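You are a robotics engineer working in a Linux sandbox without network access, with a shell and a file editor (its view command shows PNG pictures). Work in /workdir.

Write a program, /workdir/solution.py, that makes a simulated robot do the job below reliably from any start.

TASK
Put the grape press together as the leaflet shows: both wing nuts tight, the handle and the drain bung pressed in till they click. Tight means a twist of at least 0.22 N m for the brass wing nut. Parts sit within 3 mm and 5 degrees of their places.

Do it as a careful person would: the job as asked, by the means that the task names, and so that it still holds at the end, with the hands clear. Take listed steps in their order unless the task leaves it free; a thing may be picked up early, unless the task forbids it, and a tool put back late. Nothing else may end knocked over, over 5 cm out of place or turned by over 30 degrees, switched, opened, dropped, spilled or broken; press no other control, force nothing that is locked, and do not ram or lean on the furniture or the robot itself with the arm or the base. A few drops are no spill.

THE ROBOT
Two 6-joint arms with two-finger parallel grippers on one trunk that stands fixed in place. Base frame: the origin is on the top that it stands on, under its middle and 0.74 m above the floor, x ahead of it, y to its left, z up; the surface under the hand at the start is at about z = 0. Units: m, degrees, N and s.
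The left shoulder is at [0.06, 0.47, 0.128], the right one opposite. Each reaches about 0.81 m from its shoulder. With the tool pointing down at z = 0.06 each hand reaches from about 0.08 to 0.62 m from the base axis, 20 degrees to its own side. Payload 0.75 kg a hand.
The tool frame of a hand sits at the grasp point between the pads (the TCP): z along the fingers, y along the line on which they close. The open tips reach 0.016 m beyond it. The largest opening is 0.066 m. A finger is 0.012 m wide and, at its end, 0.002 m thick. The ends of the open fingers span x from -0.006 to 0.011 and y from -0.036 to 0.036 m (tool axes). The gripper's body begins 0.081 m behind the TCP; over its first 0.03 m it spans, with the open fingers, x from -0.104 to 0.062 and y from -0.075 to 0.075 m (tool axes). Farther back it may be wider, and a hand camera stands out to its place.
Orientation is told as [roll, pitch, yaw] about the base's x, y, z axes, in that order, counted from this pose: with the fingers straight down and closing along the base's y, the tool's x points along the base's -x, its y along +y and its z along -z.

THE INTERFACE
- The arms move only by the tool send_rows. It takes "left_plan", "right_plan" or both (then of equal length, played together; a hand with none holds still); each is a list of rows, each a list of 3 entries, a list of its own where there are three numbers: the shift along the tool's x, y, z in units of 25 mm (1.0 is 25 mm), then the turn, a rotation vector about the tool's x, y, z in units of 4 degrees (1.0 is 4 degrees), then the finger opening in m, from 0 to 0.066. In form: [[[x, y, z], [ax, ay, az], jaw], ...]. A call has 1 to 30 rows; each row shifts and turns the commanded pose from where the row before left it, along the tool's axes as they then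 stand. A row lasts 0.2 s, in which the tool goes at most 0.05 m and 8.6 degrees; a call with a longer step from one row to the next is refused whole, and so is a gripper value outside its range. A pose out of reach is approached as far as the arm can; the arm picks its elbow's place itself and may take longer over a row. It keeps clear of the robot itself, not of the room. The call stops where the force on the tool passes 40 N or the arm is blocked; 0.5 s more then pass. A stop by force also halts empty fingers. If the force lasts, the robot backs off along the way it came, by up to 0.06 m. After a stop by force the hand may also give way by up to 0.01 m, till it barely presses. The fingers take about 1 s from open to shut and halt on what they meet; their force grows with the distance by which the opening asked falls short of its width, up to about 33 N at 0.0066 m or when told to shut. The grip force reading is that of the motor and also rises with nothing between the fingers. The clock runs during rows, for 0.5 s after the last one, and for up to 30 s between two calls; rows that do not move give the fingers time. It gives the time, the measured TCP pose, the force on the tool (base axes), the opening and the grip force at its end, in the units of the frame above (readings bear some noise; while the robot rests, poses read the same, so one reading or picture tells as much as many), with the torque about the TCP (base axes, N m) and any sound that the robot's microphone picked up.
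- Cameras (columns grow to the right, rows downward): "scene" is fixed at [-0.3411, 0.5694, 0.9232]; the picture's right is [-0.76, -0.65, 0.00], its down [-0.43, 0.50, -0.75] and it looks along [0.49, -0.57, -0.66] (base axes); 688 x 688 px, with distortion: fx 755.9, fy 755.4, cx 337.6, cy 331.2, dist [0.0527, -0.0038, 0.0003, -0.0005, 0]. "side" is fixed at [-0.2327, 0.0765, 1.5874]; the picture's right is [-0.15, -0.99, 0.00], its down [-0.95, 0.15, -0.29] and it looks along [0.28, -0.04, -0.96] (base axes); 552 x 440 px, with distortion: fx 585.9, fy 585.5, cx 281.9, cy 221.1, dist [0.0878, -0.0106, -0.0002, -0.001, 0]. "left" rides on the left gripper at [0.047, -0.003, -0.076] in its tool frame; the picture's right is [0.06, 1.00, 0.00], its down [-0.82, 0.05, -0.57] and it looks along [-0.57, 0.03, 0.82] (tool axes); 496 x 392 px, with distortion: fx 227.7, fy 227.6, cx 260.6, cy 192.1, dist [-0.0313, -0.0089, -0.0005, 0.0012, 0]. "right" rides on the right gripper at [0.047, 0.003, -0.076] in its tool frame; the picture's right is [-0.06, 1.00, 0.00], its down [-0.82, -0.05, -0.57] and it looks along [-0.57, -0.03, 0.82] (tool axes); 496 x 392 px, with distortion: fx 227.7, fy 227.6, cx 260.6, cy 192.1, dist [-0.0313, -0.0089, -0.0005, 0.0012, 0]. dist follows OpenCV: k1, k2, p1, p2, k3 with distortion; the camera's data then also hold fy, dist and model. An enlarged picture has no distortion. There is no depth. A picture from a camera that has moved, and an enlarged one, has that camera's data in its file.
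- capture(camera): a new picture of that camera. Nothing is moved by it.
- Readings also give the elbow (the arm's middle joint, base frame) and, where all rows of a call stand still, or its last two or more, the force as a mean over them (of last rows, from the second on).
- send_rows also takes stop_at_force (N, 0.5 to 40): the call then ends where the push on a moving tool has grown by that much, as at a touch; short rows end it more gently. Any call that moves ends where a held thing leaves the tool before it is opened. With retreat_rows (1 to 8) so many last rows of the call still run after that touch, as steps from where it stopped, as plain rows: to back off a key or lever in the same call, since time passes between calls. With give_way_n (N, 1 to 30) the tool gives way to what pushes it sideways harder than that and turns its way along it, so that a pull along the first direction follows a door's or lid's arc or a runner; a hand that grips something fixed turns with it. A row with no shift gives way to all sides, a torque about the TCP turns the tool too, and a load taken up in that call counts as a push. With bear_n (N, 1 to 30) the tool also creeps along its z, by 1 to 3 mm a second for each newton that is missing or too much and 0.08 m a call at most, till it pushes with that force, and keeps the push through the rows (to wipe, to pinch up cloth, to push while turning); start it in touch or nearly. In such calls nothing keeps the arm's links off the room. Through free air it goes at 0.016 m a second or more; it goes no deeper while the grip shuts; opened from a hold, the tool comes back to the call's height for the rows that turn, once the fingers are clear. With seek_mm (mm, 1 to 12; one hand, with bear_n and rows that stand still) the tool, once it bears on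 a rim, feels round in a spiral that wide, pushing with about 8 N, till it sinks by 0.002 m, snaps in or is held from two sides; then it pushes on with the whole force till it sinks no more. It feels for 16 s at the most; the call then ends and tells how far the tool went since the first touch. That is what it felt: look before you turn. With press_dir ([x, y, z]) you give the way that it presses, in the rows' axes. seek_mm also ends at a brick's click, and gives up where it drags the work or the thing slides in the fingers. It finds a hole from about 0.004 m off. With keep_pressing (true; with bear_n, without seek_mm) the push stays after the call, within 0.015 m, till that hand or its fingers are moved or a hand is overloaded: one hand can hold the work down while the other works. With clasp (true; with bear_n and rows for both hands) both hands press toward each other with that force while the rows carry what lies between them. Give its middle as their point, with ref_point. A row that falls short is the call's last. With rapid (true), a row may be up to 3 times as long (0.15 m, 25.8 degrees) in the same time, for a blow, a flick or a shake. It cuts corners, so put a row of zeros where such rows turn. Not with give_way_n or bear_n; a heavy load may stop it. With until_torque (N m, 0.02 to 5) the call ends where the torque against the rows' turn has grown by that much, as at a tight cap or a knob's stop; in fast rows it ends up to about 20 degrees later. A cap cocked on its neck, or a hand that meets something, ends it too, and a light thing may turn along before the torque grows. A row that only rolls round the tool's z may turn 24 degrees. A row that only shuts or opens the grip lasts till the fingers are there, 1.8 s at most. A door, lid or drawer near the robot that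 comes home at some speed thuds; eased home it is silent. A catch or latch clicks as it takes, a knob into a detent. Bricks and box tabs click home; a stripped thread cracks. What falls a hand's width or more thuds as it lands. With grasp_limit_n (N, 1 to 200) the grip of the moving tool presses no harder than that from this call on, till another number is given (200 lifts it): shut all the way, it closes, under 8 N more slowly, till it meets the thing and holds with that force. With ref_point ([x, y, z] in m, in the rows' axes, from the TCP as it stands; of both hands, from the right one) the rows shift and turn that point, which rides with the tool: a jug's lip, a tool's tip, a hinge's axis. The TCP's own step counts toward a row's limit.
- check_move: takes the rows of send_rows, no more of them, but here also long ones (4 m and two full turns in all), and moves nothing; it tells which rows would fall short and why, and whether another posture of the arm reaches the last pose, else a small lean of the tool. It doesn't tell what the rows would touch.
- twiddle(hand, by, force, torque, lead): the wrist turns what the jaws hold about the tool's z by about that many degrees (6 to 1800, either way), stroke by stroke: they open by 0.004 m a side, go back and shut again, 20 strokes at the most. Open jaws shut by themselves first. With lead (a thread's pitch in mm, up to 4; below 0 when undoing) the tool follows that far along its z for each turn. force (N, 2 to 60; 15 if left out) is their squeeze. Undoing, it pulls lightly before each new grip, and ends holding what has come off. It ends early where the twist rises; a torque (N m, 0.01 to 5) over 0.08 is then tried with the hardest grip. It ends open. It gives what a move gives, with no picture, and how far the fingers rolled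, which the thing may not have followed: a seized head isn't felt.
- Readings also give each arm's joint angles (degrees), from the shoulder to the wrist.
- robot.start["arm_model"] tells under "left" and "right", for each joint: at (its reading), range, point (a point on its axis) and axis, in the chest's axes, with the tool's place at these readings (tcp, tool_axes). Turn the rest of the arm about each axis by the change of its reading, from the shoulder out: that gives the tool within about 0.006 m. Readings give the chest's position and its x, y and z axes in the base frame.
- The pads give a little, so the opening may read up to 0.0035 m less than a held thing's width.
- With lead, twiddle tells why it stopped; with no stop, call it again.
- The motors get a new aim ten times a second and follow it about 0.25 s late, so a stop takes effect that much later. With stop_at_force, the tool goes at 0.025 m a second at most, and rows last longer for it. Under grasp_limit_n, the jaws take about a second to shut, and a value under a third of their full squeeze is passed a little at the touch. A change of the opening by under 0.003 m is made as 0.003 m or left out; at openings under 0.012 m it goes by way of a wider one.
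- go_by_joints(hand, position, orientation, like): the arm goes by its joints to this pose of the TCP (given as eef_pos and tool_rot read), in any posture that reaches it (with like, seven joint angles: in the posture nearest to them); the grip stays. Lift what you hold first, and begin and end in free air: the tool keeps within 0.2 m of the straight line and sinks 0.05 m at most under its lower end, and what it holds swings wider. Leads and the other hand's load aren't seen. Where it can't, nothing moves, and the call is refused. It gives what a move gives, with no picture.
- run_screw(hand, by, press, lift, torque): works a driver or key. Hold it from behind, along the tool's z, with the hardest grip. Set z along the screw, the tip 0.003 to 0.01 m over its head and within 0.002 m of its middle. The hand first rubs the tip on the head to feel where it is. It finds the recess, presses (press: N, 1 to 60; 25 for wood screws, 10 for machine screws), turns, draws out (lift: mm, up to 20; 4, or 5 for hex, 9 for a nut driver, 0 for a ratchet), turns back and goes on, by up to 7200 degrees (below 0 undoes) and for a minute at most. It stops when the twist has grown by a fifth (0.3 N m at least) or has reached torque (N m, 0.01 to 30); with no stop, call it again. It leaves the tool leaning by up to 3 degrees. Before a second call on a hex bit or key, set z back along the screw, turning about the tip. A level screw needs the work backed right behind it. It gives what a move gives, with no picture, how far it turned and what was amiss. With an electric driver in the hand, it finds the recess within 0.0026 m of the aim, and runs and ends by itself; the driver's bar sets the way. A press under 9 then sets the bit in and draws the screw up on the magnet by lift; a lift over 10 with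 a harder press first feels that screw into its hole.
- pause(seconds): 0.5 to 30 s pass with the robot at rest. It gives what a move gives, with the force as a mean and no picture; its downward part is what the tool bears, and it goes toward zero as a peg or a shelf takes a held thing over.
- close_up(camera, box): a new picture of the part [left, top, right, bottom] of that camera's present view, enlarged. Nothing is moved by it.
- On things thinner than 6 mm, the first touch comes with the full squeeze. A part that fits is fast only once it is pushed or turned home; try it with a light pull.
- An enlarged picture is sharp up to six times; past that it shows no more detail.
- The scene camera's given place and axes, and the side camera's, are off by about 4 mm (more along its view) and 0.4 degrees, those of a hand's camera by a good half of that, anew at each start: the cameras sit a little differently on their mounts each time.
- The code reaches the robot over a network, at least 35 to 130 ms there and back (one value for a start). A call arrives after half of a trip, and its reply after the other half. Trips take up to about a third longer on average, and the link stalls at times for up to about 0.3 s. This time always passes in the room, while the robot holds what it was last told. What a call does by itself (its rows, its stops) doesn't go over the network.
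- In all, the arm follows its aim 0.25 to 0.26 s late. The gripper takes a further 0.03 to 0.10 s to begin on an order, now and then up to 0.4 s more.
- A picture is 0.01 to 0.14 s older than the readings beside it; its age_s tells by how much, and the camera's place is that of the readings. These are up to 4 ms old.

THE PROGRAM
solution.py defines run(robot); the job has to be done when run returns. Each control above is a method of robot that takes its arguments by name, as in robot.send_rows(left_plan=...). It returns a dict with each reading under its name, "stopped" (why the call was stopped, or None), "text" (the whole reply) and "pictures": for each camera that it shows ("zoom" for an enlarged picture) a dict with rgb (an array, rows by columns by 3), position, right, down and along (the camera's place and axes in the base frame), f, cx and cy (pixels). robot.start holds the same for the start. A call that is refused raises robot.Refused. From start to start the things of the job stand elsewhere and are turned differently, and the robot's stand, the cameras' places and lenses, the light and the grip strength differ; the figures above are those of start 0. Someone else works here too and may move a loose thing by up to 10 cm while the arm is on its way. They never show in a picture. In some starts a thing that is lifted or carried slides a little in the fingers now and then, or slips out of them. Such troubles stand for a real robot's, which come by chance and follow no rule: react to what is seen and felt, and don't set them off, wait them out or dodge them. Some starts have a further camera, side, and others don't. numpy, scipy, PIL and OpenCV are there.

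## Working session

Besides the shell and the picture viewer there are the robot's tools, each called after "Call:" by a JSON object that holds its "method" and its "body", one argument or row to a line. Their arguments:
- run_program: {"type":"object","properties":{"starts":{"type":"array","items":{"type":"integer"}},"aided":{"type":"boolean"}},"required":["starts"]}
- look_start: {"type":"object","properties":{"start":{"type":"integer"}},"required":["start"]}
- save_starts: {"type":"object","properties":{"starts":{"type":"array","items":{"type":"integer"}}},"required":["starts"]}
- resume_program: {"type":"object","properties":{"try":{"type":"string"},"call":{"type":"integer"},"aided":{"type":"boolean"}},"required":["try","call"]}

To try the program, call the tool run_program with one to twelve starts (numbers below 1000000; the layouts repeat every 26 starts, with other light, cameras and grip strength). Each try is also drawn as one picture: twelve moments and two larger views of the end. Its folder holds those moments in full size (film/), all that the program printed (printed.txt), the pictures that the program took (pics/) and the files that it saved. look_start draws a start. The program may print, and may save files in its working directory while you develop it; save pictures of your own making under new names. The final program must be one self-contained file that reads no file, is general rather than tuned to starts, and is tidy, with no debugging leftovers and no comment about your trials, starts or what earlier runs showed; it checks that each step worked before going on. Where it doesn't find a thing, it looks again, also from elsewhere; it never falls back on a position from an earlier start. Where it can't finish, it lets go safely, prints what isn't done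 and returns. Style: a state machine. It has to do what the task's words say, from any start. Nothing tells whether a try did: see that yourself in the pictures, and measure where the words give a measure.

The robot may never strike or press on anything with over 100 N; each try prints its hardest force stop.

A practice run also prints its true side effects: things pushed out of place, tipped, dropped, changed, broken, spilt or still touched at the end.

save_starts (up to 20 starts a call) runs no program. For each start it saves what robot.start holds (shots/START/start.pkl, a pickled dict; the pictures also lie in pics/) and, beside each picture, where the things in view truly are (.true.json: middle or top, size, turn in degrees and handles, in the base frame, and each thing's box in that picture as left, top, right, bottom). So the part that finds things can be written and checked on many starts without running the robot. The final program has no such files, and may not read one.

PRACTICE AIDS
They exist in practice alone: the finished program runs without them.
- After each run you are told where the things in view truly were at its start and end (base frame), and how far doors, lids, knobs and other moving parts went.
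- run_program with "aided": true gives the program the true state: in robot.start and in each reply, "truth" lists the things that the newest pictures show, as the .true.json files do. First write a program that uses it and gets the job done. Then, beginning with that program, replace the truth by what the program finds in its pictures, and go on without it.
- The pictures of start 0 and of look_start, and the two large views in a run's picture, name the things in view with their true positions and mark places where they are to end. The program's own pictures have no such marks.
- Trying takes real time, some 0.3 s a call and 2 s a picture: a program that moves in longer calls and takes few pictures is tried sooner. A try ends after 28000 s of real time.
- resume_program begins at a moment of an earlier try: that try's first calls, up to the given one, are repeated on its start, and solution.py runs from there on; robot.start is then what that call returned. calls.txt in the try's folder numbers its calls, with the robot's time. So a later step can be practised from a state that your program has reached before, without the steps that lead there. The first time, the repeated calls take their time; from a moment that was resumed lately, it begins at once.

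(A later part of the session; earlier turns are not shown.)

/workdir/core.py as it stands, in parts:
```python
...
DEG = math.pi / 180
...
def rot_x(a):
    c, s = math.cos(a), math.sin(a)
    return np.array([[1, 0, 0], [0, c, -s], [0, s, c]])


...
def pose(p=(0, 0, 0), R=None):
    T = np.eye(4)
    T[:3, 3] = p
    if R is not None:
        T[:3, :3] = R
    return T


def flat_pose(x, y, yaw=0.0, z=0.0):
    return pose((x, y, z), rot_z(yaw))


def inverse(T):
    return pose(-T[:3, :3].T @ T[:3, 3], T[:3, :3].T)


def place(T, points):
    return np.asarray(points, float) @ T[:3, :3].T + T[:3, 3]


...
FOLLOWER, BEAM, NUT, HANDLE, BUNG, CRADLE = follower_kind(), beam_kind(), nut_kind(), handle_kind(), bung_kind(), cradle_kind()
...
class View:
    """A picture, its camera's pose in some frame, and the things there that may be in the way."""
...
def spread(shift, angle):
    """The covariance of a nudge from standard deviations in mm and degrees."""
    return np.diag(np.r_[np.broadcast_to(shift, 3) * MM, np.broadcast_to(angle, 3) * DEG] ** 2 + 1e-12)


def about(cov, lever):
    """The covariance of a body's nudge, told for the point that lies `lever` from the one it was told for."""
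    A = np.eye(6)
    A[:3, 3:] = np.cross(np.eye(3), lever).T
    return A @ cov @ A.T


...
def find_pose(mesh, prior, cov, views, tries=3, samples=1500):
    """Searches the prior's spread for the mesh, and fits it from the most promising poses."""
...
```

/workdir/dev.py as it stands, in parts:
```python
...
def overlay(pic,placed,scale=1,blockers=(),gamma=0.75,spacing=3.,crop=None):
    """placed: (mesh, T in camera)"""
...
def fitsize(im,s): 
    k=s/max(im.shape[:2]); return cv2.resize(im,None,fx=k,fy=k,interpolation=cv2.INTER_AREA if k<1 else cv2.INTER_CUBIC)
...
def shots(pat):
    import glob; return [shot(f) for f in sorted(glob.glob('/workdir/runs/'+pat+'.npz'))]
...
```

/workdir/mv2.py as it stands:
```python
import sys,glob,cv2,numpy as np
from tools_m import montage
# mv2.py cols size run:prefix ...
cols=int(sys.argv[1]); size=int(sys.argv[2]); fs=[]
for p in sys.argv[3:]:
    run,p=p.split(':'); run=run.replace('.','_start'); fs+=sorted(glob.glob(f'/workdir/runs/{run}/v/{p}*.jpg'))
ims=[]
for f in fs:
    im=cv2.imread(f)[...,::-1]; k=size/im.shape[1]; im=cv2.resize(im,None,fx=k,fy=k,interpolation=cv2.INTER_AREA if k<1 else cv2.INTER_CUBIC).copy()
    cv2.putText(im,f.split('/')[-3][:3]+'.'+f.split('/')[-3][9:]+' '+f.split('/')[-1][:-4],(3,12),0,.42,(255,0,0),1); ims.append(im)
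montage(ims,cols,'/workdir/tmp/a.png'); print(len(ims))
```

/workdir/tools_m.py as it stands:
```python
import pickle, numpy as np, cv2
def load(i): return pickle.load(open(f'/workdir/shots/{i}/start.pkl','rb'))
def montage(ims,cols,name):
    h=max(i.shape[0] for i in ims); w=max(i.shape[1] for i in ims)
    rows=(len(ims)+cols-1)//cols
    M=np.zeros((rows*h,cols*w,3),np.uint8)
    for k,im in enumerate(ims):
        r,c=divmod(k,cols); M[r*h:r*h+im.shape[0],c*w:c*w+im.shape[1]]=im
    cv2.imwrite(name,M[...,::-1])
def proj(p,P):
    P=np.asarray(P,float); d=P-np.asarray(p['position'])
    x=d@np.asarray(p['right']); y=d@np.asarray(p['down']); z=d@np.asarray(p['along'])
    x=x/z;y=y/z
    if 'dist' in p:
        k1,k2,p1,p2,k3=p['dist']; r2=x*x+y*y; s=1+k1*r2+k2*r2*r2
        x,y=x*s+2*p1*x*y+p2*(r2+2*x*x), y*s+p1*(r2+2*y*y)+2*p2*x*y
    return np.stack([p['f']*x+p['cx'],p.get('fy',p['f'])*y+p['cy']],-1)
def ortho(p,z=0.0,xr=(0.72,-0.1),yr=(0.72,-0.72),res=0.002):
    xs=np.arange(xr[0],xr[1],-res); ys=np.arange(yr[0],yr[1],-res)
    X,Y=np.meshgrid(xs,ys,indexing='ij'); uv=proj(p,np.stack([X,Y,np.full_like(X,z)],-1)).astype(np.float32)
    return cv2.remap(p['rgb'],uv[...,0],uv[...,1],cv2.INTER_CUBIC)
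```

```bash
cd /workdir; for s in 105 106 107 111 112 114 115 118 120; do echo "== $s: $(./lg 049_start$s 200 | grep -E " (tight|centre|centred|aside|unsettled) |heard" | cut -d' ' -f3- | sed -e "s/!! send_rows None//" -e "s/\['heard: \(.*\)'\].*/\1/" | cut -c1-75 | tr '\n' ';')"; done; ls runs/049_start123 runs/049_start125 2>&1 | head -20
```

```text
== 105: unsettled [-0.6 1.1 -0.9|0.3 0.2 0.0] [1.1 -0.9 0.9|-0.2 -0.1 -0.0] [0.2 1.;unsettled [0.6 -1.6 6.3|-0.1 0.1 0.0] [0.4 -1.2 2.0|-0.2 -0.2 0.0] [-0.6 0.;unsettled [-0.2 -0.8 4.9|0.5 0.3 -0.3] [0.4 -0.1 0.9|0.4 0.1 -0.1] [-0.1 -0;tight 0.41 [-1.7 -0.6 0.2|0.4 0.3 0.0];tight 0.37 [-0.5 0.1 -0.0|0.5 0.1 -0.0];unsettled [-2.9 -7.9 -0.6|-0.1 0.5 -6.7] [2.0 -0.5 -0.5|0.1 0.0 0.0] [-0.03; snap; snap;
== 106: unsettled [-4.7 1.2 3.7|0.7 -0.9 -0.3] [-1.1 0.1 -4.3|-0.2 0.2 -0.0] [ 0.18;unsettled [1.9 3.3 1.0|0.0 -0.9 0.5] [-2.4 1.0 -1.2|-0.3 0.2 0.3] [ 0.32  0;centre right [-0.79  2.05  0.  ] [-0.7 1.6 -0.2|-0.3 0.1 0.2] w 14.90;centred [-0.2 -0.4 -0.9|-0.3 -0.1 0.1];unsettled [-0.5 -0.3 -2.6|-0.1 0.8 0.1] [-1.3 -0.8 -1.7|0.1 0.5 -0.1] [1.9 ;unsettled [5.5 2.0 -0.5|-0.0 0.6 0.0] [-0.7 -1.9 1.1|-0.2 -0.0 0.2] [ 0.04 ;unsettled [-2.1 -1.0 0.7|0.0 0.1 0.3] [-0.6 -0.6 0.3|-0.2 -0.1 -0.4] [-1.7 ;tight 0.32 [1.1 -0.5 1.2|0.8 -0.1 -0.0];tight 0.39 [-0.4 -0.5 0.4|0.6 -0.1 -0.0]; snap; snap;
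== 107: unsettled [-1.2 1.9 7.2|-0.3 -0.1 -0.0] [0.8 -1.6 2.6|-0.5 -0.2 0.1] [-0.4 ;unsettled [-1.6 1.4 -0.3|0.2 0.1 -0.1] [-1.1 1.0 -1.1|0.1 0.2 0.2] [0.1 -0.;unsettled [1.2 -0.2 6.7|-0.1 -0.2 0.2] [1.0 -0.6 -0.7|0.0 0.1 0.2] [1.0 -1.;unsettled [-1.7 0.0 0.6|0.1 0.2 -0.1] [-0.4 0.1 1.0|0.1 -0.2 -0.0] [-0.9 -0;unsettled [-1.9 0.7 0.5|-0.2 0.7 -0.0] [-2.6 -0.6 -1.8|0.2 0.5 -0.3] [ 0.22;unsettled [-5.5 1.3 -0.9|0.8 -0.6 1.6] [-4.2 0.9 -0.4|0.2 0.2 -0.1] [ 0.09 ;unsettled [0.9 0.1 1.8|0.3 -0.2 -0.2] [-0.7 -1.4 0.0|-0.5 0.0 0.1] [-0.2 1.;tight 0.37 [-1.2 0.6 -0.5|-0.0 -0.7 -0.0];tight 0.36 [0.3 0.6 -0.1|0.4 -0.2 -0.0]; snap; snap;
== 111: unsettled [-0.4 -0.3 5.6|0.0 -0.2 -0.1] [1.1 0.6 0.3|0.1 0.1 -0.1] [1.0 1.0;tight 0.31 [-1.0 -0.0 0.7|0.7 -0.4 -0.0];tight 0.36 [-2.8 2.9 0.3|-0.4 -0.5 -0.0];unsettled [-1.4 -2.3 -4.0|-0.2 -0.2 0.0] [-2.8 0.5 -3.0|-0.2 0.5 0.1] [-0.0; snap; snap;
== 112: unsettled [0.1 -0.3 6.1|0.1 -0.2 -0.0] [2.2 -0.1 -1.9|0.3 -0.3 0.4] [0.8 -1;unsettled [-0.7 0.1 9.3|-0.3 -0.3 0.0] [0.3 -0.6 0.9|-0.4 0.1 0.4] [0.9 0.0;unsettled [-1.9 -1.5 5.8|0.4 0.1 0.1] [-0.1 -0.8 4.5|-0.5 -0.2 0.2] [-0.9 -;unsettled [1.5 -1.3 9.9|-0.6 -0.1 0.0] [-0.4 -0.2 0.7|-0.1 0.1 -0.2] [0.9 -;unsettled [-1.1 4.2 0.4|-0.4 -0.3 0.2] [1.9 0.9 0.6|0.5 -0.0 -0.2] [-0.02 -;tight 0.36 [-0.7 0.5 0.1|0.6 -0.3 -0.0];tight 0.30 [-0.4 0.7 0.2|0.5 -0.3 -0.0]; snap; snap;
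== 114: unsettled [-2.9 -2.2 -0.9|-0.5 -0.1 0.0] [2.3 0.2 -0.8|0.2 -0.0 -0.1] [-0.0;unsettled [-4.7 -3.9 -1.4|-0.2 -0.1 -0.1] [-0.2 -0.8 6.5|0.4 -0.0 -0.2] [-0;unsettled [0.0 -1.9 -3.2|-0.8 0.2 -0.1] [-0.0 0.9 1.2|0.1 0.0 -0.2] [-0.6 0;unsettled [-1.4 0.1 3.0|0.3 -0.0 0.1] [-2.0 -1.3 -0.9|-0.0 0.3 0.0] [-0.08 ;unsettled [0.1 -1.2 6.4|0.1 -0.0 -0.1] [-1.6 -1.6 0.4|-0.1 -0.1 0.1] [-0.0 ;unsettled [0.5 1.8 3.5|-0.1 0.1 0.1] [-1.1 1.0 -2.6|-0.2 0.1 0.1] [0.3 1.4 ;unsettled [0.2 0.6 5.1|-0.0 0.1 -0.1] [0.4 0.4 1.1|0.1 -0.1 0.2] [-1.0 -0.5;unsettled [0.3 1.2 5.8|0.4 -0.0 -0.1] [0.8 -0.8 2.7|-0.3 -0.2 -0.1] [0.9 0.;unsettled [-0.8 -0.0 -3.2|0.0 0.0 -0.1] [-1.2 -1.4 -2.4|-0.1 0.1 0.2] [-0.1;centre right [ 2.47  0.04 -0.  ] [1.7 0.9 1.3|0.1 -0.1 0.2] w 15.60;centred [0.9 -0.2 0.5|0.1 0.1 0.0];unsettled [-1.7 0.8 -1.2|-0.2 0.1 0.0] [-2.0 2.1 -1.8|0.4 0.3 0.1] [-0.02  ;unsettled [-1.4 -2.0 2.9|-0.1 0.0 0.1] [0.1 0.2 -2.2|-0.4 0.2 0.0] [-0.7 -1;tight 0.35 [0.9 0.2 0.9|0.6 -0.2 -0.0];unsettled [2.6 0.8 0.9|0.4 -0.3 -1.4] [-1.5 -1.5 -0.5|-0.2 0.3 0.3] [-0.13 ;tight 0.39 [-0.5 0.3 0.6|0.5 -0.0 -0.0]; snap; snap;
== 115: unsettled [0.8 -0.4 2.4|-0.0 -0.2 0.2] [-0.6 0.3 -0.4|0.0 0.1 -0.3] [0.8 1.;tight 0.39 [-1.0 0.1 -1.2|-0.3 -0.6 -0.0];unsettled [0.4 1.3 -1.2|0.1 0.0 -0.2] [-1.1 -0.3 -1.4|-0.2 0.5 0.2] [-1.2 -;tight 0.28 [-0.4 0.3 -0.4|0.4 -0.2 0.0]; snap;unsettled [1.3 1.6 1.9|0.7 -0.1 -0.3] [-1.4 -0.1 -0.1|0.2 0.1 0.2] [2.9 1.8; snap;
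== 118: unsettled [0.0 -0.5 7.4|-0.1 -0.1 0.0] [0.1 1.5 -2.2|0.3 -0.0 -0.0] [-0.4 0;unsettled [0.3 -0.5 4.3|-0.5 0.2 -0.1] [0.1 -0.6 3.5|0.2 -0.1 -0.1] [-0.4 -;unsettled [-0.1 -1.5 3.9|0.0 0.1 0.0] [-0.4 -1.7 -0.5|-0.0 -0.1 -0.0] [-1.0;tight 0.39 [-0.4 1.1 -1.0|-0.5 -0.5 0.0];tight 0.33 [0.3 -0.2 -0.2|0.4 -0.3 0.0];unsettled [-1.6 0.5 4.4|-0.2 0.3 -0.1] [-2.5 -0.1 -2.3|0.3 0.3 -0.2] [-0.9 ; snap; snap;
== 120: unsettled [-0.8 0.2 1.5|-0.3 0.0 -0.2] [0.2 0.2 -1.2|-0.4 0.1 -0.0] [0.4 0.;unsettled [-3.0 0.9 4.8|0.0 0.3 0.2] [-0.5 1.5 -0.7|0.2 0.1 0.0] [-0.4 0.9 ;unsettled [0.1 -1.0 6.5|0.1 0.1 -0.1] [0.6 0.7 4.7|0.6 -0.1 -0.1] [-0.3 -0.;unsettled [0.1 2.6 -1.5|0.3 -0.2 -0.5] [1.5 -0.5 -3.4|0.3 -0.1 -0.1] [ 0.23;unsettled [1.6 1.7 -0.4|-0.1 0.3 0.1] [1.5 1.5 0.6|0.0 0.1 0.1] [ 0.14  0.2;unsettled [4.0 4.8 1.3|0.2 0.5 -0.1] [-2.0 1.1 -0.3|0.0 0.1 0.5] [ 0.02  0.;tight 0.33 [-0.8 0.5 0.6|-0.1 -0.6 -0.0];unsettled [1.6 3.0 -0.4|0.8 -0.1 -1.2] [-1.9 1.0 -0.6|-0.1 -0.0 0.3] [-0.17;unsettled [2.2 -1.5 1.0|-0.5 -0.0 0.0] [2.8 -1.4 -2.8|-0.1 0.0 0.1] [2.8 -1;unsettled [3.3 -1.5 -3.9|-0.1 0.1 -0.0] [2.9 -0.8 0.7|-0.1 -0.0 0.0] [3.8 -;unsettled [3.1 -0.7 -3.3|0.2 0.2 0.0] [3.6 -0.2 -3.2|-0.0 0.0 0.2] [2.2 0.2;unsettled [3.5 -2.1 -3.1|-0.2 0.1 0.1] [2.7 -0.2 -2.7|0.0 0.2 0.1] [2.5 -1.;unsettled [2.5 -1.5 -3.3|-0.1 0.2 -0.1] [2.3 -0.4 -0.6|-0.3 0.1 -0.0] [2.8 ;unsettled [2.5 -0.7 -3.7|0.2 0.2 0.0] [2.6 -0.5 -3.7|0.2 0.2 0.1] [2.8 -1.1;unsettled [2.5 0.1 -1.3|0.0 0.1 -0.2] [2.4 -1.2 -5.3|-0.1 0.2 -0.2] [2.8 -0;unsettled [1.2 -0.9 -3.2|0.2 0.3 0.1] [0.3 -0.7 -2.5|0.1 0.3 -0.1] [1.7 -2.;unsettled [1.8 -2.0 -3.1|0.0 -0.1 0.1] [0.4 -0.9 -1.3|0.2 0.2 -0.2] [1.1 -1;tight 0.34 [-1.1 0.3 1.0|0.2 -0.5 -0.0]; snap; snap;
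runs/049_start123:
log.txt
pics
printed.txt
s
solution.py
states.txt
v

runs/049_start125:
log.txt
pics
printed.txt
solution.py
```

```bash
cd /workdir && ./lg 049_start109 150 | awk '/== left wing/{p=1} p' | awk '!(/ hold / && $1==last){print} {last=$1}' | head -64
```

```text
450 936 == left wing nut right grip 3 2.49 [ 0.35 -0.47 -0.  ] [ 0.29 -0.01  0.18]
452 942 refit wing nut [-0.2 -0.5 1.0|0.8 -0.2 -0.2] 0.87 524
453 944 unsettled [0.8 4.0 -0.2|-0.9 0.2 0.1] [-0.3 3.3 -0.0|-0.0 0.2 -0.1] [-0.26 -0.61  0.69  0.14 -0.29 -0.12] [ 0.22  0.   -0.08  0.01 -0.13  0.38
454 946 at [-1.4 3.2 0.9|0.1 0.1 -0.1] q [ -9.25  -1.25 135.28  18.01  43.41 -83.74]
457 951 shut [-0.3 0.5 0.1|0.1 0.2 -0.4] 39.30 33.10
460 958 hold wing nut [0.0 0.0 0.2|0.1 -0.6 -0.0] 0.77 527 w 39.30
462 961 base [-1.0 1.5 -1.8|0.3 -0.1 -0.2] 0.79 454
467 970 unsettled [5.6 1.1 2.9|-0.2 0.3 -0.0] [4.1 0.8 1.0|0.1 0.2 0.1] [3.2 1.4 3.7|0.5 -0.1 0.1] [2.5 1.6 6.5|0.9 -0.4 0.1] [2.3 2.0 5.2|0.9 -0.4 0.
467 970 over [0.9 1.9 15.7|0.7 -0.2 -0.2]
468 972 gate [2.1 1.3 3.3|0.8 -0.4 0.2]
469 972 hold wing nut [0.0 0.0 -0.0|-0.1 0.1 0.1] 0.75 527 w 39.30
470 979 sway [1.1 1.6 -3.0|-0.1 0.6 -0.4]
471 979 hold wing nut [2.0 0.1 -1.7|-0.6 8.7 0.2] 0.78 546 w 39.60
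474 984 hold wing nut [-0.0 -0.0 -0.0|0.1 -0.2 0.1] 0.80 543 w 39.60
476 987 base [-0.7 0.9 -1.6|0.0 -0.2 -0.2] 0.75 544
481 996 over [1.0 1.5 13.9|0.4 -0.3 0.2]
482 998 gate [1.2 0.9 1.9|0.6 -0.5 0.1]
483 998 hold wing nut [0.2 0.0 -0.1|-0.2 1.3 0.0] 0.77 543 w 39.60
484 1005 sway [0.3 0.0 -5.3|-0.8 0.5 0.1]
485 1005 hold wing nut [0.4 0.0 -1.1|-0.2 -2.1 0.2] 0.74 550 w 39.60
491 1018 refit wing nut [-0.6 -0.8 0.2|0.5 -0.2 -0.9] 0.71 667
491 1018 nut [-1.5 -0.8 7.6|0.5 -0.2 -0.0]
494 1028 unsettled [2.2 3.8 1.4|0.1 -0.1 -0.1] [1.8 2.5 -1.2|-0.3 0.0 -0.1] [1.5 2.8 3.0|0.3 -0.1 -0.1] [ 0.03 -0.7   0.7  -0.08 -0.63  0.02] [ 0.13  
497 1035 rolled 170 twist 0.05 [ -9.3 -18.2  -7.2] w 39.60 q3 44.33
498 1037 !! send_rows None ['heard: thud'] [88.3, 44.0] 
500 1039 refit wing nut [0.5 -1.3 -0.9|-0.2 -0.1 0.3] 0.07 684 0.09 0.13 0.09 0.11 0.12 0.13 0.10 0.11 0.08
500 1039 SETBACK screw left wing nut the wing nut is not where it was ['refit']
504 1047 snap recover right [ 0.29 -0.    0.26] w 66.00
506 1053 refit wing nut [-0.2 -0.9 -1.6|-0.0 -0.3 3.6] 0.09 659 0.13 0.13 0.09 0.10 0.09 0.09 0.10 0.11 0.11
506 1053 SETBACK screw left wing nut the wing nut is not where it was ['refit']
510 1061 snap recover right [ 0.29 -0.    0.25] w 66.00
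512 1065 refit wing nut [-0.7 -0.5 -0.2|0.2 -0.0 1.4] 0.09 666 0.09 0.11 0.09 0.10 0.10 0.09 0.11 0.10 0.11
512 1065 SETBACK screw left wing nut the wing nut is not where it was ['refit']
516 1073 snap recover right [ 0.29 -0.    0.25] w 66.00
532 1106 search wing nut [(0.51, array([0.35, 0.06, 0.01]), array([-0.,  0.,  1.]))] near [ 0.29 -0.01  0.19]
534 1110 refit wing nut [-3.1 8.9 -1.6|-0.6 1.3 -1.3] 0.20 178 0.22 0.23 0.19 0.23 0.20 0.22 0.19 0.25 0.20
537 1118 refit wing nut [6.7 -6.1 -2.3|-0.1 0.5 14.8] 0.09 228 0.09 0.10 0.08 0.09 0.08 0.09 0.09 0.10 0.09
540 1125 refit wing nut [1.1 -3.9 -0.8|-0.2 -0.2 5.4] 0.06 186 0.09 0.12 0.10 0.11 0.10 0.09 0.08 0.10 0.10
569 1177 search wing nut [(0.49, array([0.35, 0.06, 0.01]), array([-0.,  0.,  1.]))] near [ 0.29 -0.01  0.19]
571 1181 refit wing nut [-0.2 -1.0 -0.5|-0.7 -1.5 -3.3] 0.24 180 0.26 0.22 0.24 0.24 0.20 0.19 0.24 0.24 0.24
572 1185 SETBACK search left wing nut the wing nut is not to be found []
576 1188 snap recover left [0.3  0.44 0.39] w 66.00
590 1212 search wing nut [(0.52, array([0.35, 0.06, 0.01]), array([-0., -0.,  1.]))] near [ 0.29 -0.01  0.19]
592 1217 refit wing nut [0.1 -2.4 0.1|-0.2 -1.0 0.2] 0.25 182 0.25 0.22 0.25 0.21 0.21 0.17 0.25 0.25 0.24
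595 1224 refit wing nut [-1.6 -2.2 -1.9|-0.4 -1.0 -12.2] 0.08 221 0.09 0.10 0.09 0.10 0.08 0.08 0.10 0.09 0.09
598 1232 refit wing nut [-0.5 -2.4 -2.1|-0.0 -0.1 0.4] 0.07 158 0.07 0.12 0.10 0.11 0.11 0.09 0.09 0.09 0.09
627 1282 search wing nut [(0.52, array([0.35, 0.06, 0.01]), array([-0.,  0.,  1.]))] near [ 0.29 -0.01  0.19]
629 1286 refit wing nut [0.2 -0.7 -0.9|-0.3 -1.2 1.5] 0.25 182 0.24 0.23 0.23 0.24 0.22 0.19 0.25 0.25 0.25
630 1290 SETBACK search left wing nut the wing nut is not to be found []
634 1294 snap recover left [0.3  0.44 0.39] w 66.00
648 1319 search wing nut [(0.53, array([0.35, 0.06, 0.01]), array([-0.,  0.,  1.]))] near [ 0.29 -0.01  0.19]
650 1323 refit wing nut [0.2 -0.9 -0.5|0.1 0.3 1.5] 0.24 180 0.24 0.21 0.21 0.23 0.21 0.21 0.18 0.25 0.24
653 1330 refit wing nut [-1.8 -6.5 -2.5|-0.3 -0.2 -13.2] 0.09 225 0.09 0.10 0.10 0.09 0.09 0.09 0.10 0.09 0.09
656 1338 refit wing nut [-1.0 -3.0 -1.4|-0.1 0.0 0.2] 0.07 164 0.10 0.11 0.10 0.11 0.10 0.09 0.09 0.10 0.10
685 1385 search wing nut [(0.5, array([0.35, 0.06, 0.01]), array([-0.,  0.,  1.]))] near [ 0.29 -0.01  0.19]
687 1390 refit wing nut [-1.1 -4.5 -0.4|-0.5 0.6 -16.1] 0.22 173 0.23 0.21 0.19 0.21 0.22 0.18 0.20 0.25 0.24
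688 1394 SETBACK search left wing nut the wing nut is not to be found []
692 1397 snap recover left [0.3  0.44 0.39] w 66.00
692 1397 SKIP left wing nut
692 1397 share [('r', 0, np.float64(0.4))]
692 1397 == right wing nut right grip 0 0.35 [ 0.27 -0.53  0.  ] [ 0.29 -0.19  0.18]
695 1403 refit wing nut [0.3 0.3 1.0|-0.1 -0.4 -1.3] 0.83 508
697 1407 at [-1.8 1.8 0.2|0.1 0.1 -0.1] q [-16.57 -10.3  144.35   0.15  45.64  28.75]
701 1414 shut [0.5 1.2 0.5|0.1 -0.1 0.2] 39.60 33.30
```

```bash
cd /workdir && ./lg 049_start109 170 | awk '/== relay handle/{p=1} p' | grep -E "==|SETBACK|search|!!|aside|shut|down|snap held|refit (han|bung)" | awk '{k=$3$4$5} !(k==last){print} {last=k}' | head -40 | sed -e 's/array//g'; ls runs/049_start109/v | grep jpg | awk '$0>"0455"' | tr '\n' ' ' | cut -c1-1500; tail -3 runs/049_start123/log.txt | cut -c1-200; cat runs/049_start123/printed.txt runs/049_start125/printed.txt | tail; tail -3 runs/049_start125/log.txt
```

```text
824 1653 == relay handle left grip 10 0.89 [0.51 0.27 0.01] [0.46 0.   0.  ]
827 1664 refit handle [-0.9 -0.1 -2.4|-0.8 -0.4 -0.2] 0.63 400
833 1675 shut [1.5 0.4 0.3|0.0 -0.2 -0.0] 14.90 33.20
840 1696 down 16.22
843 1701 == handle right grip 4 1.86 [0.46 0.   0.  ] [ 0.29 -0.1   0.19]
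847 1716 refit handle [7.2 -4.4 -0.3|-0.3 0.8 4.2] 0.19 419 0.36
853 1727 shut [0.6 -0.0 2.5|0.2 0.1 -0.1] 29.40 32.90
853 1727 SETBACK take handle the fingers missed the handle ['grasp']
857 1730 SETBACK choose handle no way to take the handle []
876 1764 search handle [(0.7, ([ 0.48, -0.  ,  0.01]), ([ 1.  , -0.08,  0.  ])), (0.61, ([ 0.48, -0.  ,  0.02]), ([-0.,  0.,  1.]))] near [0.48 0.   0
878 1768 refit handle [1.4 0.8 -3.6|0.6 -2.4 0.4] 0.64 407
879 1773 == handle right grip 16 0.63 [0.46 0.   0.01] False
881 1782 refit handle [-1.3 1.2 2.4|0.3 2.6 -0.1] 0.61 357
886 1792 shut [-0.1 0.3 -0.7|-0.1 0.0 0.1] 14.90 32.70
887 1794 aside 4.00 [ 0.41 -0.33  0.01]
892 1804 down 3.48
895 1809 == relay handle right grip 9 0.17 [ 0.41 -0.33  0.01] [ 0.4  -0.33  0.  ]
897 1814 refit handle [-0.9 -2.4 -1.4|0.6 0.1 -0.4] 0.68 416
900 1819 shut [0.1 0.1 -0.5|-0.1 0.0 0.2] 14.50 33.20
906 1831 down 3.22
909 1836 == handle right grip 1 0.64 [ 0.4  -0.33  0.  ] [ 0.29 -0.1   0.19]
911 1839 refit handle [2.4 1.5 -0.8|0.7 -0.5 -3.3] 0.49 435 0.49
913 1843 shut [0.5 0.0 -0.7|-0.1 -0.1 0.0] 23.80 32.80
926 1870 down [-0.5 1.5 0.7|0.8 -0.4 0.4]
930 1874 refit handle [0.3 -0.6 0.0|-0.4 0.4 -0.0] 0.68 454
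934 1882 refit handle [0.0 -0.3 -0.4|-0.4 0.2 0.1] 0.68 543
940 1892 !! send_rows None ['heard: snap'] [88.4, 66.9] 
943 1896 refit handle [0.2 0.0 -1.2|0.0 0.0 -0.1] 0.70 554
943 1896 == relay bung right grip 6 1.56 [ 0.21 -0.55  0.01] [ 0.33 -0.55  0.01]
945 1908 refit bung [-0.4 -0.4 -0.1|0.0 -0.1 1.7] 0.78 291
948 1914 shut [-0.5 0.4 0.4|0.2 0.1 -0.1] 16.50 32.30
951 1921 !! send_rows stopped in row 18 (right hand): the held thing left the tool; cmd=meas [] [88.4, 136.6] 
952 1922 SETBACK put_down bung stopped in row 18 (right hand): the held thing left the tool ['go', 'travel', 'follow']
955 1923 snap held right [ 0.32 -0.53  0.07] w 0.00
974 1951 search bung [(0.45, ([ 0.33, -0.57,  0.01]), ([-1.,  0., -0.]))] near [ 0.32 -0.53  0.07]
976 1954 refit bung [-45.6 -2.9 -1.8|-0.4 -0.1 -178.3] 0.18 129 0.19 0.15 0.18 0.21 0.20 0.18 0.22 0.24 0.22 0.20 0.20 0.20 0.17 0.19 0.24 0.25 0.26 0.24
979 1961 refit bung [-1.5 -0.3 0.0|-0.0 -0.0 0.1] 0.00 134 0.00 0.03 0.00 0.02 0.00 0.03 0.00 0.06 0.00 0.00 0.00 0.00 0.09 0.12 0.14 0.05 0.00 0.00
982 1968 refit bung [-1.6 1.8 -0.1|0.4 0.2 -0.7] 0.02 123 0.03 0.03 0.03 0.03 0.03 0.03 0.03 0.03 0.03 0.03 0.03 0.03 0.03 0.03 0.03 0.03 0.03 0.03
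1011 2019 search bung [(0.46, ([0.35, 0.06, 0.01]), ([-0.65,  0.76,  0.  ])), (0.43, ([ 0.32, -0.57,  0.01]), ([1.  , 0.06, 0.  ])), (0.42, ([0.2
1013 2023 refit bung [-32.2 29.7 -1.2|0.4 -0.4 -173.8] 0.21 130 0.16 0.18 0.17 0.18 0.24 0.24 0.20 0.19 0.21 0.22 0.16 0.16 0.24 0.24 0.23 0.22 0.17 0.15
0460_hold_wing_nut.jpg 0462_base.jpg 0469_hold_wing_nut.jpg 0471_hold_wing_nut.jpg 0474_hold_wing_nut.jpg 0476_base.jpg 0483_hold_wing_nut.jpg 0485_hold_wing_nut.jpg 0491_refit_wing_nut.jpg 0500_refit_wing_nut.jpg 0504_snap_recover0.jpg 0504_snap_recover1.jpg 0506_refit_wing_nut.jpg 0510_snap_recover0.jpg 0510_snap_recover1.jpg 0512_refit_wing_nut.jpg 0516_snap_recover0.jpg 0516_snap_recover1.jpg 0534_refit_wing_nut.jpg 0537_refit_wing_nut.jpg 0540_refit_wing_nut.jpg 0571_refit_wing_nut.jpg 0576_snap_recover0.jpg 0576_snap_recover1.jpg 0592_refit_wing_nut.jpg 0595_refit_wing_nut.jpg 0598_refit_wing_nut.jpg 0629_refit_wing_nut.jpg 0634_snap_recover0.jpg 0634_snap_recover1.jpg 0650_refit_wing_nut.jpg 0653_refit_wing_nut.jpg 0656_refit_wing_nut.jpg 0687_refit_wing_nut.jpg 0692_snap_recover0.jpg 0692_snap_recover1.jpg 0695_refit_wing_nut.jpg 0704_hold_wing_nut.jpg 0706_base.jpg 0713_hold_wing_nut.jpg 0719_refit_wing_nut.jpg 0728_refit_wing_nut.jpg 0737_refit_wing_nut.jpg 0746_refit_wing_nut.jpg 0754_refit_wing_nut.jpg 0760_refit_wing_nut.jpg 0768_refit_wing_nut.jpg 0776_refit_wing_nut.jpg 0783_refit_wing_nut.jpg 0789_refit_wing_nut.jpg 0795_refit_wing_nut.jpg 0803_refit_wing_nut.jpg 0814_refit_wing_nut.jpg 0823_refit_wing_nut.jpg 0827_refit_handle.jpg 0835_hold_handle.jpg 0838_hold_handle.jpg 0847_refit_handle.jpg 0857_snap_recover0.jpg 0857_snap_recover1.jpg 0861_snap_recover0.jpg 0861_snap_recover1.jpg 0878_refit_handle.jpg 0881_refit_handle.jpg 0888_hold_handle.jpg 0890_hold_h
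90 187 seated [-1.5 -0.0 -0.3|-0.7 0.7 0.0] high -0.12 False
90 187 share [('l', 5, np.float64(2.2)), ('l', 10, np.float64(0.9)), ('l', 3, np.float64(0.6)), ('l', 0, np.float64(0.5)), ('r', 5, np.float64(2.5)), ('l', 2, np.float64(0.3)), ('l', 2, np.float64(0.3
90 187 == stave 2 left grip 5 2.20 [ 0.22 -0.1   0.01] [0.28 0.15 0.01]
69 140 find leaflet 0.49
```

```bash
cd /workdir && ./py mv2.py 4 340 049.109:0485_hold 049.109:0491_refit 049.109:0500_refit 049.109:0534_refit 049.109:0835_hold 049.109:0838_hold 049.109:0847_refit 049.109:0878_refit 049.109:0955_snap_held0 049.109:0976_refit 049.109:1013_refit 049.109:0571_refit; ./lg 049_start109 170 | awk '$1>=833 && $1<=843' | head
```

```text
12
833 1675 shut [1.5 0.4 0.3|0.0 -0.2 -0.0] 14.90 33.20
835 1678 hold handle [0.7 0.4 -0.3|-0.6 -1.5 0.5] 0.69 362 w 14.90
838 1691 hold handle [0.2 -0.0 -0.2|0.1 0.3 -0.2] 0.70 362 w 14.90
840 1696 down 16.22
843 1701 share [('r', 0, np.float64(1.9))]
843 1701 == handle right grip 4 1.86 [0.46 0.   0.  ] [ 0.29 -0.1   0.19]
```

View /workdir/tmp/a.png

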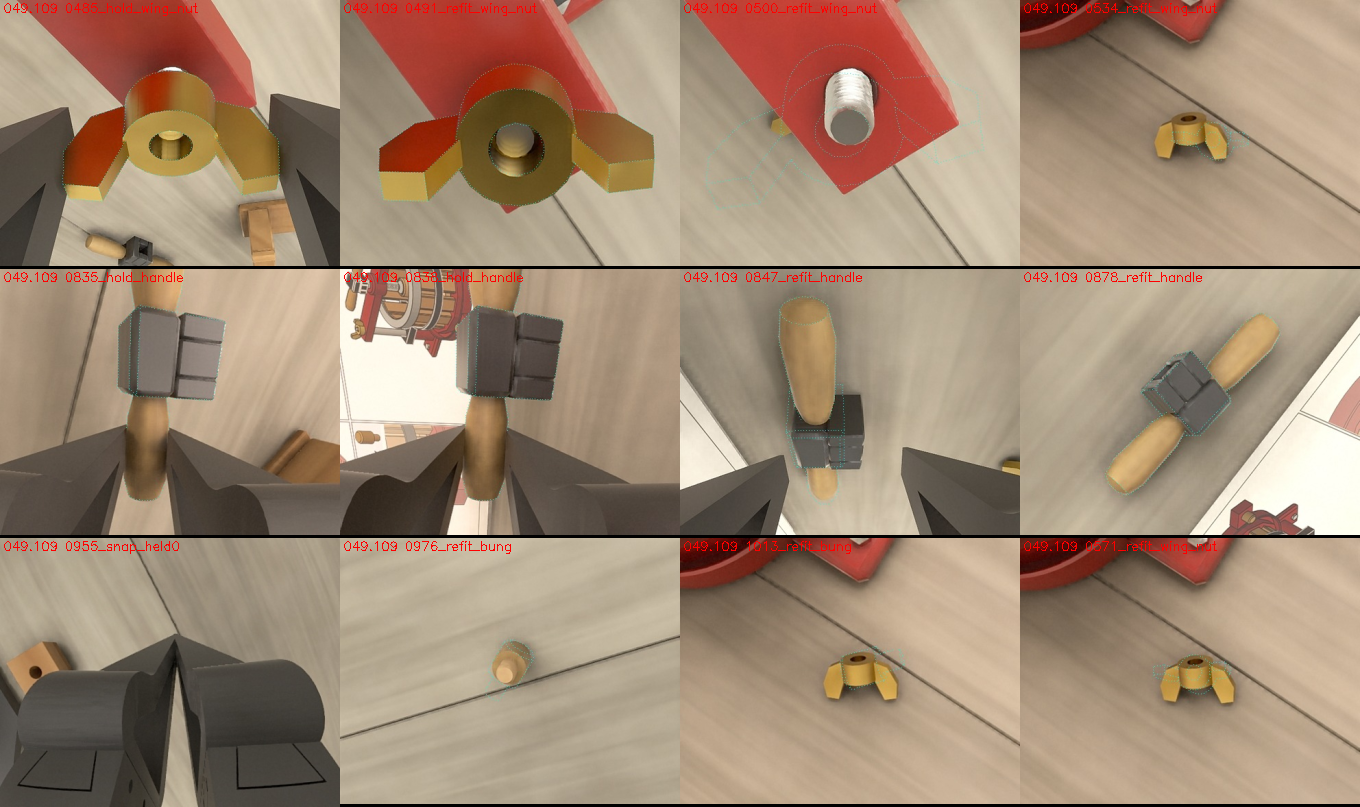

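```bash
cd /workdir; for s in 109 120; do echo == $s; grep -E "unsettled|SETBACK|!!|\?\?|==" runs/049_start$s/log.txt | grep -B1 -E "unsettled|\?\?|SETB" | grep -v "^--" | awk '/unsettled/{n=split($0,a,"\\["); printf "%s uns [%s [%s [%s\n",$1,a[n-2],a[n-1],a[n]; next} {print substr($0,1,50)}' | sed 's/  */ /g' | head -36; done
```

```text
== 109
383 795 == follower right grip 2 0.20 [ 0.46 -0.52
404 uns [0.7 1.6 3.3|0.3 -0.1 -0.1] [-0.05 -0.62 0.7 0.07 -0.41 -0.09] [ 0.21 -0.01 -0.09 0.21 -0.17 0.23]
424 885 == beam right grip 9 0.75 [0.12 0. 0. ]
433 uns [2.3 -0.6 -0.2|-0.1 -0.0 -0.3] [ 0.09 -0.7 0.68 -0.07 -0.49 0.06] [ 0.09 0. 0.14 -0.12 -0.17 0.08]
450 936 == left wing nut right grip 3 2.49 [ 0.35 
453 uns [-0.3 3.3 -0.0|-0.0 0.2 -0.1] [-0.26 -0.61 0.69 0.14 -0.29 -0.12] [ 0.22 0. -0.08 0.01 -0.13 0.38]
467 uns [0.8 1.6 6.2|0.7 -0.2 -0.2] [-0.16 -0.58 0.7 0.13 -0.61 -0.22] [0.22 0.48 0.25 0.03 0.23 0.33]
494 uns [1.5 2.8 3.0|0.3 -0.1 -0.1] [ 0.03 -0.7 0.7 -0.08 -0.63 0.02] [ 0.13 0.18 0.04 -0.12 -0.17 -0.02]
498 1037 !! send_rows None ['heard: thud'] [88.3, 
500 1039 SETBACK screw left wing nut the wing nut 
506 1053 SETBACK screw left wing nut the wing nut 
512 1065 SETBACK screw left wing nut the wing nut 
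572 1185 SETBACK search left wing nut the wing nut
630 1290 SETBACK search left wing nut the wing nut
688 1394 SETBACK search left wing nut the wing nut
692 1397 == right wing nut right grip 0 0.35 [ 0.2
722 uns [2.5 -0.4 0.2|0.1 -0.1 -0.2] [-0.1 -0.7 0.7 -0.06 -0.56 0.05] [ 0.08 0.16 0.25 -0.09 -0.09 -0.19]
798 uns [1.4 3.2 3.6|0.7 -0.6 0.2] [-0.1 -0.66 0.7 -0.11 -0.49 0.11] [-0.07 0.03 0.02 -0.12 -0.08 -0.09]
824 1653 == relay handle left grip 10 0.89 [0.51 0
828 uns [-2.0 0.6 -5.0|0.3 0.7 -0.1] [ 0.02 -0.23 -0.11 0.13 -0.17 -0.04] [-0.06 -0.03 -0.05 -0.08 -0.04 -0.11]
843 1701 == handle right grip 4 1.86 [0.46 0. 0.
848 uns [-1.5 -0.9 -3.7|-0.2 0.3 -0.2] [ 0.07 -0.21 0.12 -0.1 -0. 0.08] [ 0.02 0.06 0.02 -0.11 0.1 -0.19]
852 uns [0.9 -0.0 2.6|0.2 -0.0 -0.1] [ 0.04 0.02 0.27 -0.11 0.09 0.09] [ 0. 0.29 0.09 -0.1 -0.05 -0.13]
853 1727 SETBACK take handle the fingers missed th
857 1730 SETBACK choose handle no way to take the 
951 1921 !! send_rows stopped in row 18 (right han
952 1922 SETBACK put_down bung stopped in row 18 (
1026 2055 SETBACK search bung the bung is not to b
1096 2182 SETBACK search bung the bung is not to b
1166 2309 SETBACK search bung the bung is not to b
== 120
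110 243 == stave 3 right grip 5 3.65 [ 0.28 -0.14 
126 uns [0.2 0.0 -4.1|-0.6 0.1 -0.2] [-0.01 0.06 0.03 0.12 -0.03 0.18] [ 0. 0.21 -0.01 -0.11 -0.16 -0.09]
185 421 == stave 6 right grip 5 2.48 [ 0.19 -0.17 
202 uns [-0.8 2.1 2.3|0.4 0.2 0.0] [-0.02 -0.14 0.21 0.05 -0.24 0.24] [-0.08 -0.13 -0.11 -0.12 0.01 -0.23]
229 uns [0.9 1.6 0.1|0.2 0.0 -0.2] [-0.03 -0.4 0.7 -0.16 -0.42 0.28] [-0.02 -0.14 -0.15 -0.09 0.05 -0.23]
244 542 == stave 7 left grip 5 0.78 [ 0.24 -0.1 
248 uns [1.5 -0.5 -3.4|0.3 -0.1 -0.1] [ 0.23 -0.02 -0.19 -0.21 -0.03 0.2 ] [ 0.13 0.01 -0.15 -0.12 -0.05 -0.03]
443 926 == top hoop left grip 2 2.89 [ 0.43 -0.06 
447 uns [1.5 1.5 0.6|0.0 0.1 0.1] [ 0.14 0.28 -0.17 -0.18 -0.15 -0.06] [-0.02 -0.01 0.11 -0.04 -0.13 -0.1 ]
505 1052 == beam left grip 10 0.78 [0.48 0.53 0. 
509 uns [-2.0 1.1 -0.3|0.0 0.1 0.5] [ 0.02 0.19 -0.17 -0.09 -0.13 0.07] [-0.1 -0.2 0.04 -0.15 0.1 -0.23]
662 1360 == right wing nut right grip 4 3.13 [ 0.5
666 uns [-1.9 1.0 -0.6|-0.1 -0.0 0.3] [-0.17 -0.17 0.14 -0.04 -0.09 0.17] [-0.13 -0.1 -0.15 -0.15 0.05 -0.08]
695 uns [2.8 -1.6 -5.1|0.1 0.3 0.1] [ 0.18 0.26 -0.39 -0.12 -0.06 0.11] [-0.13 0.13 -0.15 -0.05 0.09 -0.22]
704 uns [3.8 -0.9 -1.7|-0.0 0.0 0.1] [ 0.18 0.26 -0.39 -0.12 -0.06 0.11] [-0.13 0.13 -0.15 -0.05 0.09 -0.22]
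713 uns [2.2 0.2 1.1|-0.3 -0.1 0.0] [ 0.18 0.26 -0.39 -0.12 -0.06 0.11] [-0.13 0.13 -0.15 -0.05 0.09 -0.22]
722 uns [2.5 -1.3 -4.2|-0.1 0.2 0.0] [ 0.18 0.26 -0.39 -0.12 -0.06 0.11] [-0.13 0.13 -0.15 -0.05 0.09 -0.22]
731 uns [2.8 0.7 -2.4|0.0 0.1 0.1] [ 0.18 0.26 -0.39 -0.12 -0.06 0.11] [-0.13 0.13 -0.15 -0.05 0.09 -0.22]
740 uns [2.8 -1.1 -4.4|-0.1 0.3 0.1] [ 0.18 0.26 -0.39 -0.12 -0.06 0.11] [-0.13 0.13 -0.15 -0.05 0.09 -0.22]
748 uns [2.8 -0.3 -0.3|-0.3 -0.1 -0.1] [ 0.09 0.25 -0.39 -0.1 0.08 -0.04] [-0.03 0.15 -0.15 -0.03 0.23 -0.07]
772 uns [1.7 -2.2 -4.4|-0.1 0.1 -0.1] [ 0.09 0.25 -0.39 -0.1 0.08 -0.04] [-0.03 0.15 -0.15 -0.03 0.23 -0.07]
788 uns [1.1 -1.8 -4.1|-0.1 0.0 0.2] [ 0.01 0.25 -0.5 0.01 0.29 -0.1 ] [ 0.04 0.15 -0.04 0.08 0.28 -0.01]
```

```bash
cd /workdir && cat > tmp/n5.py <<'E'
from dev import *
ims=[]
for name in ('0534','0571','0592','1013'):
    p,Ts=shots(f'049_start109/v/{name}_refit*')[0]
    v=View(p,p.camera); c=np.array([0.35,0.06,0.009]); best=[]
    c[:2]=place(shots('049_start109/v/0571_refit*')[0][1][0],NUT.centre)[:2]
    for tilt in (90,107,123):
        for yaw in range(0,360,30):
            T=flat_pose(*c[:2],yaw*DEG,c[2])@pose(R=rot_x(tilt*DEG))@pose(-NUT.centre)
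            cov=about(spread((5,5,2),(8,8,10)),T[:3,3]-c)
            f=find_pose(NUT.mesh,T,cov,[v],2,600); best.append(f)
    f=max(best,key=lambda f:f.share)
    print(name,f.share,'axes z-comp',f.T[2,:3],'tilt',math.acos(f.T[2,2])/DEG,'low',place(f.T,NUT.mesh.corners)[:,2].min()*1e3,'origin z',f.T[2,3]*1e3)
    ims.append(fitsize(overlay(p,[(NUT.mesh,inverse(p.camera)@f.T)],3,crop=40),400))
h=max(i.shape[0] for i in ims)
cv2.imwrite('tmp/a.png',np.hstack([np.pad(i,((0,h-i.shape[0]),(0,0),(0,0))) for i in ims])[...,::-1])
E
./py tmp/n5.py; ls runs/044_start64/v runs/044_start53/v | grep -E "snap|search" | tr '\n' ' ' | cut -c1-1200; grep -E "SETBACK|search" runs/044_start64/log.txt | cut -c1-130 | head -24
```

```text
0534 0.7894604253954693 axes z-comp [-0.01  0.84 -0.55] tilt 123.23049075106996 low 0.4523048612519488 origin z 14.535190386702245
0571 0.7924600256677822 axes z-comp [-0.02  0.84 -0.55] tilt 123.30172887474939 low 0.20813436509053118 origin z 14.377254906885858
0592 0.7950827436759265 axes z-comp [-0.01  0.84 -0.55] tilt 123.3575166055021 low 0.3670111037319696 origin z 14.54830029001999
1013 0.7818771801246512 axes z-comp [-0.02  0.84 -0.55] tilt 123.14177514519727 low 0.5481779255986987 origin z 14.684328865345075
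0328_snap_held0.jpg 0328_snap_held1.jpg 0332_snap_recover0.jpg 0332_snap_recover1.jpg 0406_snap_held0.jpg 0406_snap_held1.jpg 0410_snap_recover0.jpg 0410_snap_recover1.jpg 0436_snap_recover0.jpg 0436_snap_recover1.jpg 0442_snap_recover0.jpg 0442_snap_recover1.jpg 0448_snap_recover0.jpg 0448_snap_recover1.jpg 0471_snap_recover0.jpg 0471_snap_recover1.jpg 0477_snap_recover0.jpg 0477_snap_recover1.jpg 0483_snap_recover0.jpg 0483_snap_recover1.jpg 0506_snap_recover0.jpg 0506_snap_recover1.jpg 0512_snap_recover0.jpg 0512_snap_recover1.jpg 0518_snap_recover0.jpg 0518_snap_recover1.jpg 0541_snap_recover0.jpg 0541_snap_recover1.jpg 0547_snap_recover0.jpg 0547_snap_recover1.jpg 0553_snap_recover0.jpg 0553_snap_recover1.jpg 0582_snap_recover0.jpg 0582_snap_recover1.jpg 0986_snap_recover0.jpg 0986_snap_recover1.jpg 0990_snap_recover0.jpg 0990_snap_recover1.jpg 0994_snap_recover0.jpg 0994_snap_recover1.jpg 0998_snap_recover0.jpg 0998_snap_recover1.jpg 1002_snap_recover0.jpg 1002_snap_recover1.jpg 1006_snap_recover0.jpg 1006_snap_recover1.jpg 1010_snap_recover0.jpg 1010_snap_recover1.jpg 1014_snap_recover0.jpg 1014_snap_recover1.jpg 1018_snap_recover0.jpg 1018_snap_recover1.jpg 1022_snap_recove
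77 180 SETBACK take stave 1 stopped in row 7 (left hand): the held thing left the tool;  ['grasp', 'line', 'follow']
82 183 SETBACK set_aside stave 1 no place for the beam []
87 189 SETBACK set_aside stave 1 no place for the beam []
91 193 SETBACK set_aside stave 1 no place for the beam []
95 197 SETBACK set_aside stave 1 no place for the beam []
99 204 SETBACK set_aside stave 1 no place for the beam []
103 212 SETBACK set_aside stave 1 no place for the beam []
108 221 SETBACK set_aside stave 1 no place for the beam []
112 228 SETBACK set_aside stave 1 no place for the beam []
115 230 SETBACK set_aside stave 1 no place for the beam []
118 232 SETBACK set_aside stave 1 no place for the beam []
121 233 SETBACK set_aside stave 1 no place for the beam []
124 235 SETBACK set_aside stave 1 no place for the beam []
127 237 SETBACK set_aside stave 1 no place for the beam []
130 239 SETBACK set_aside stave 1 no place for the beam []
133 241 SETBACK set_aside stave 1 no place for the beam []
136 242 SETBACK set_aside stave 1 no place for the beam []
139 244 SETBACK set_aside stave 1 no place for the beam []
143 251 SETBACK stop stave 1 out of reach ['let_go', 'line']
376 705 SETBACK take eared hoop no free path for the eared hoop []
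380 713 SETBACK take eared hoop no free path for the eared hoop []
384 723 SETBACK take eared hoop no free path for the eared hoop []
406 767 SETBACK take eared hoop no free path for the eared hoop []
410 775 SETBACK take eared hoop no free path for the eared hoop []
```

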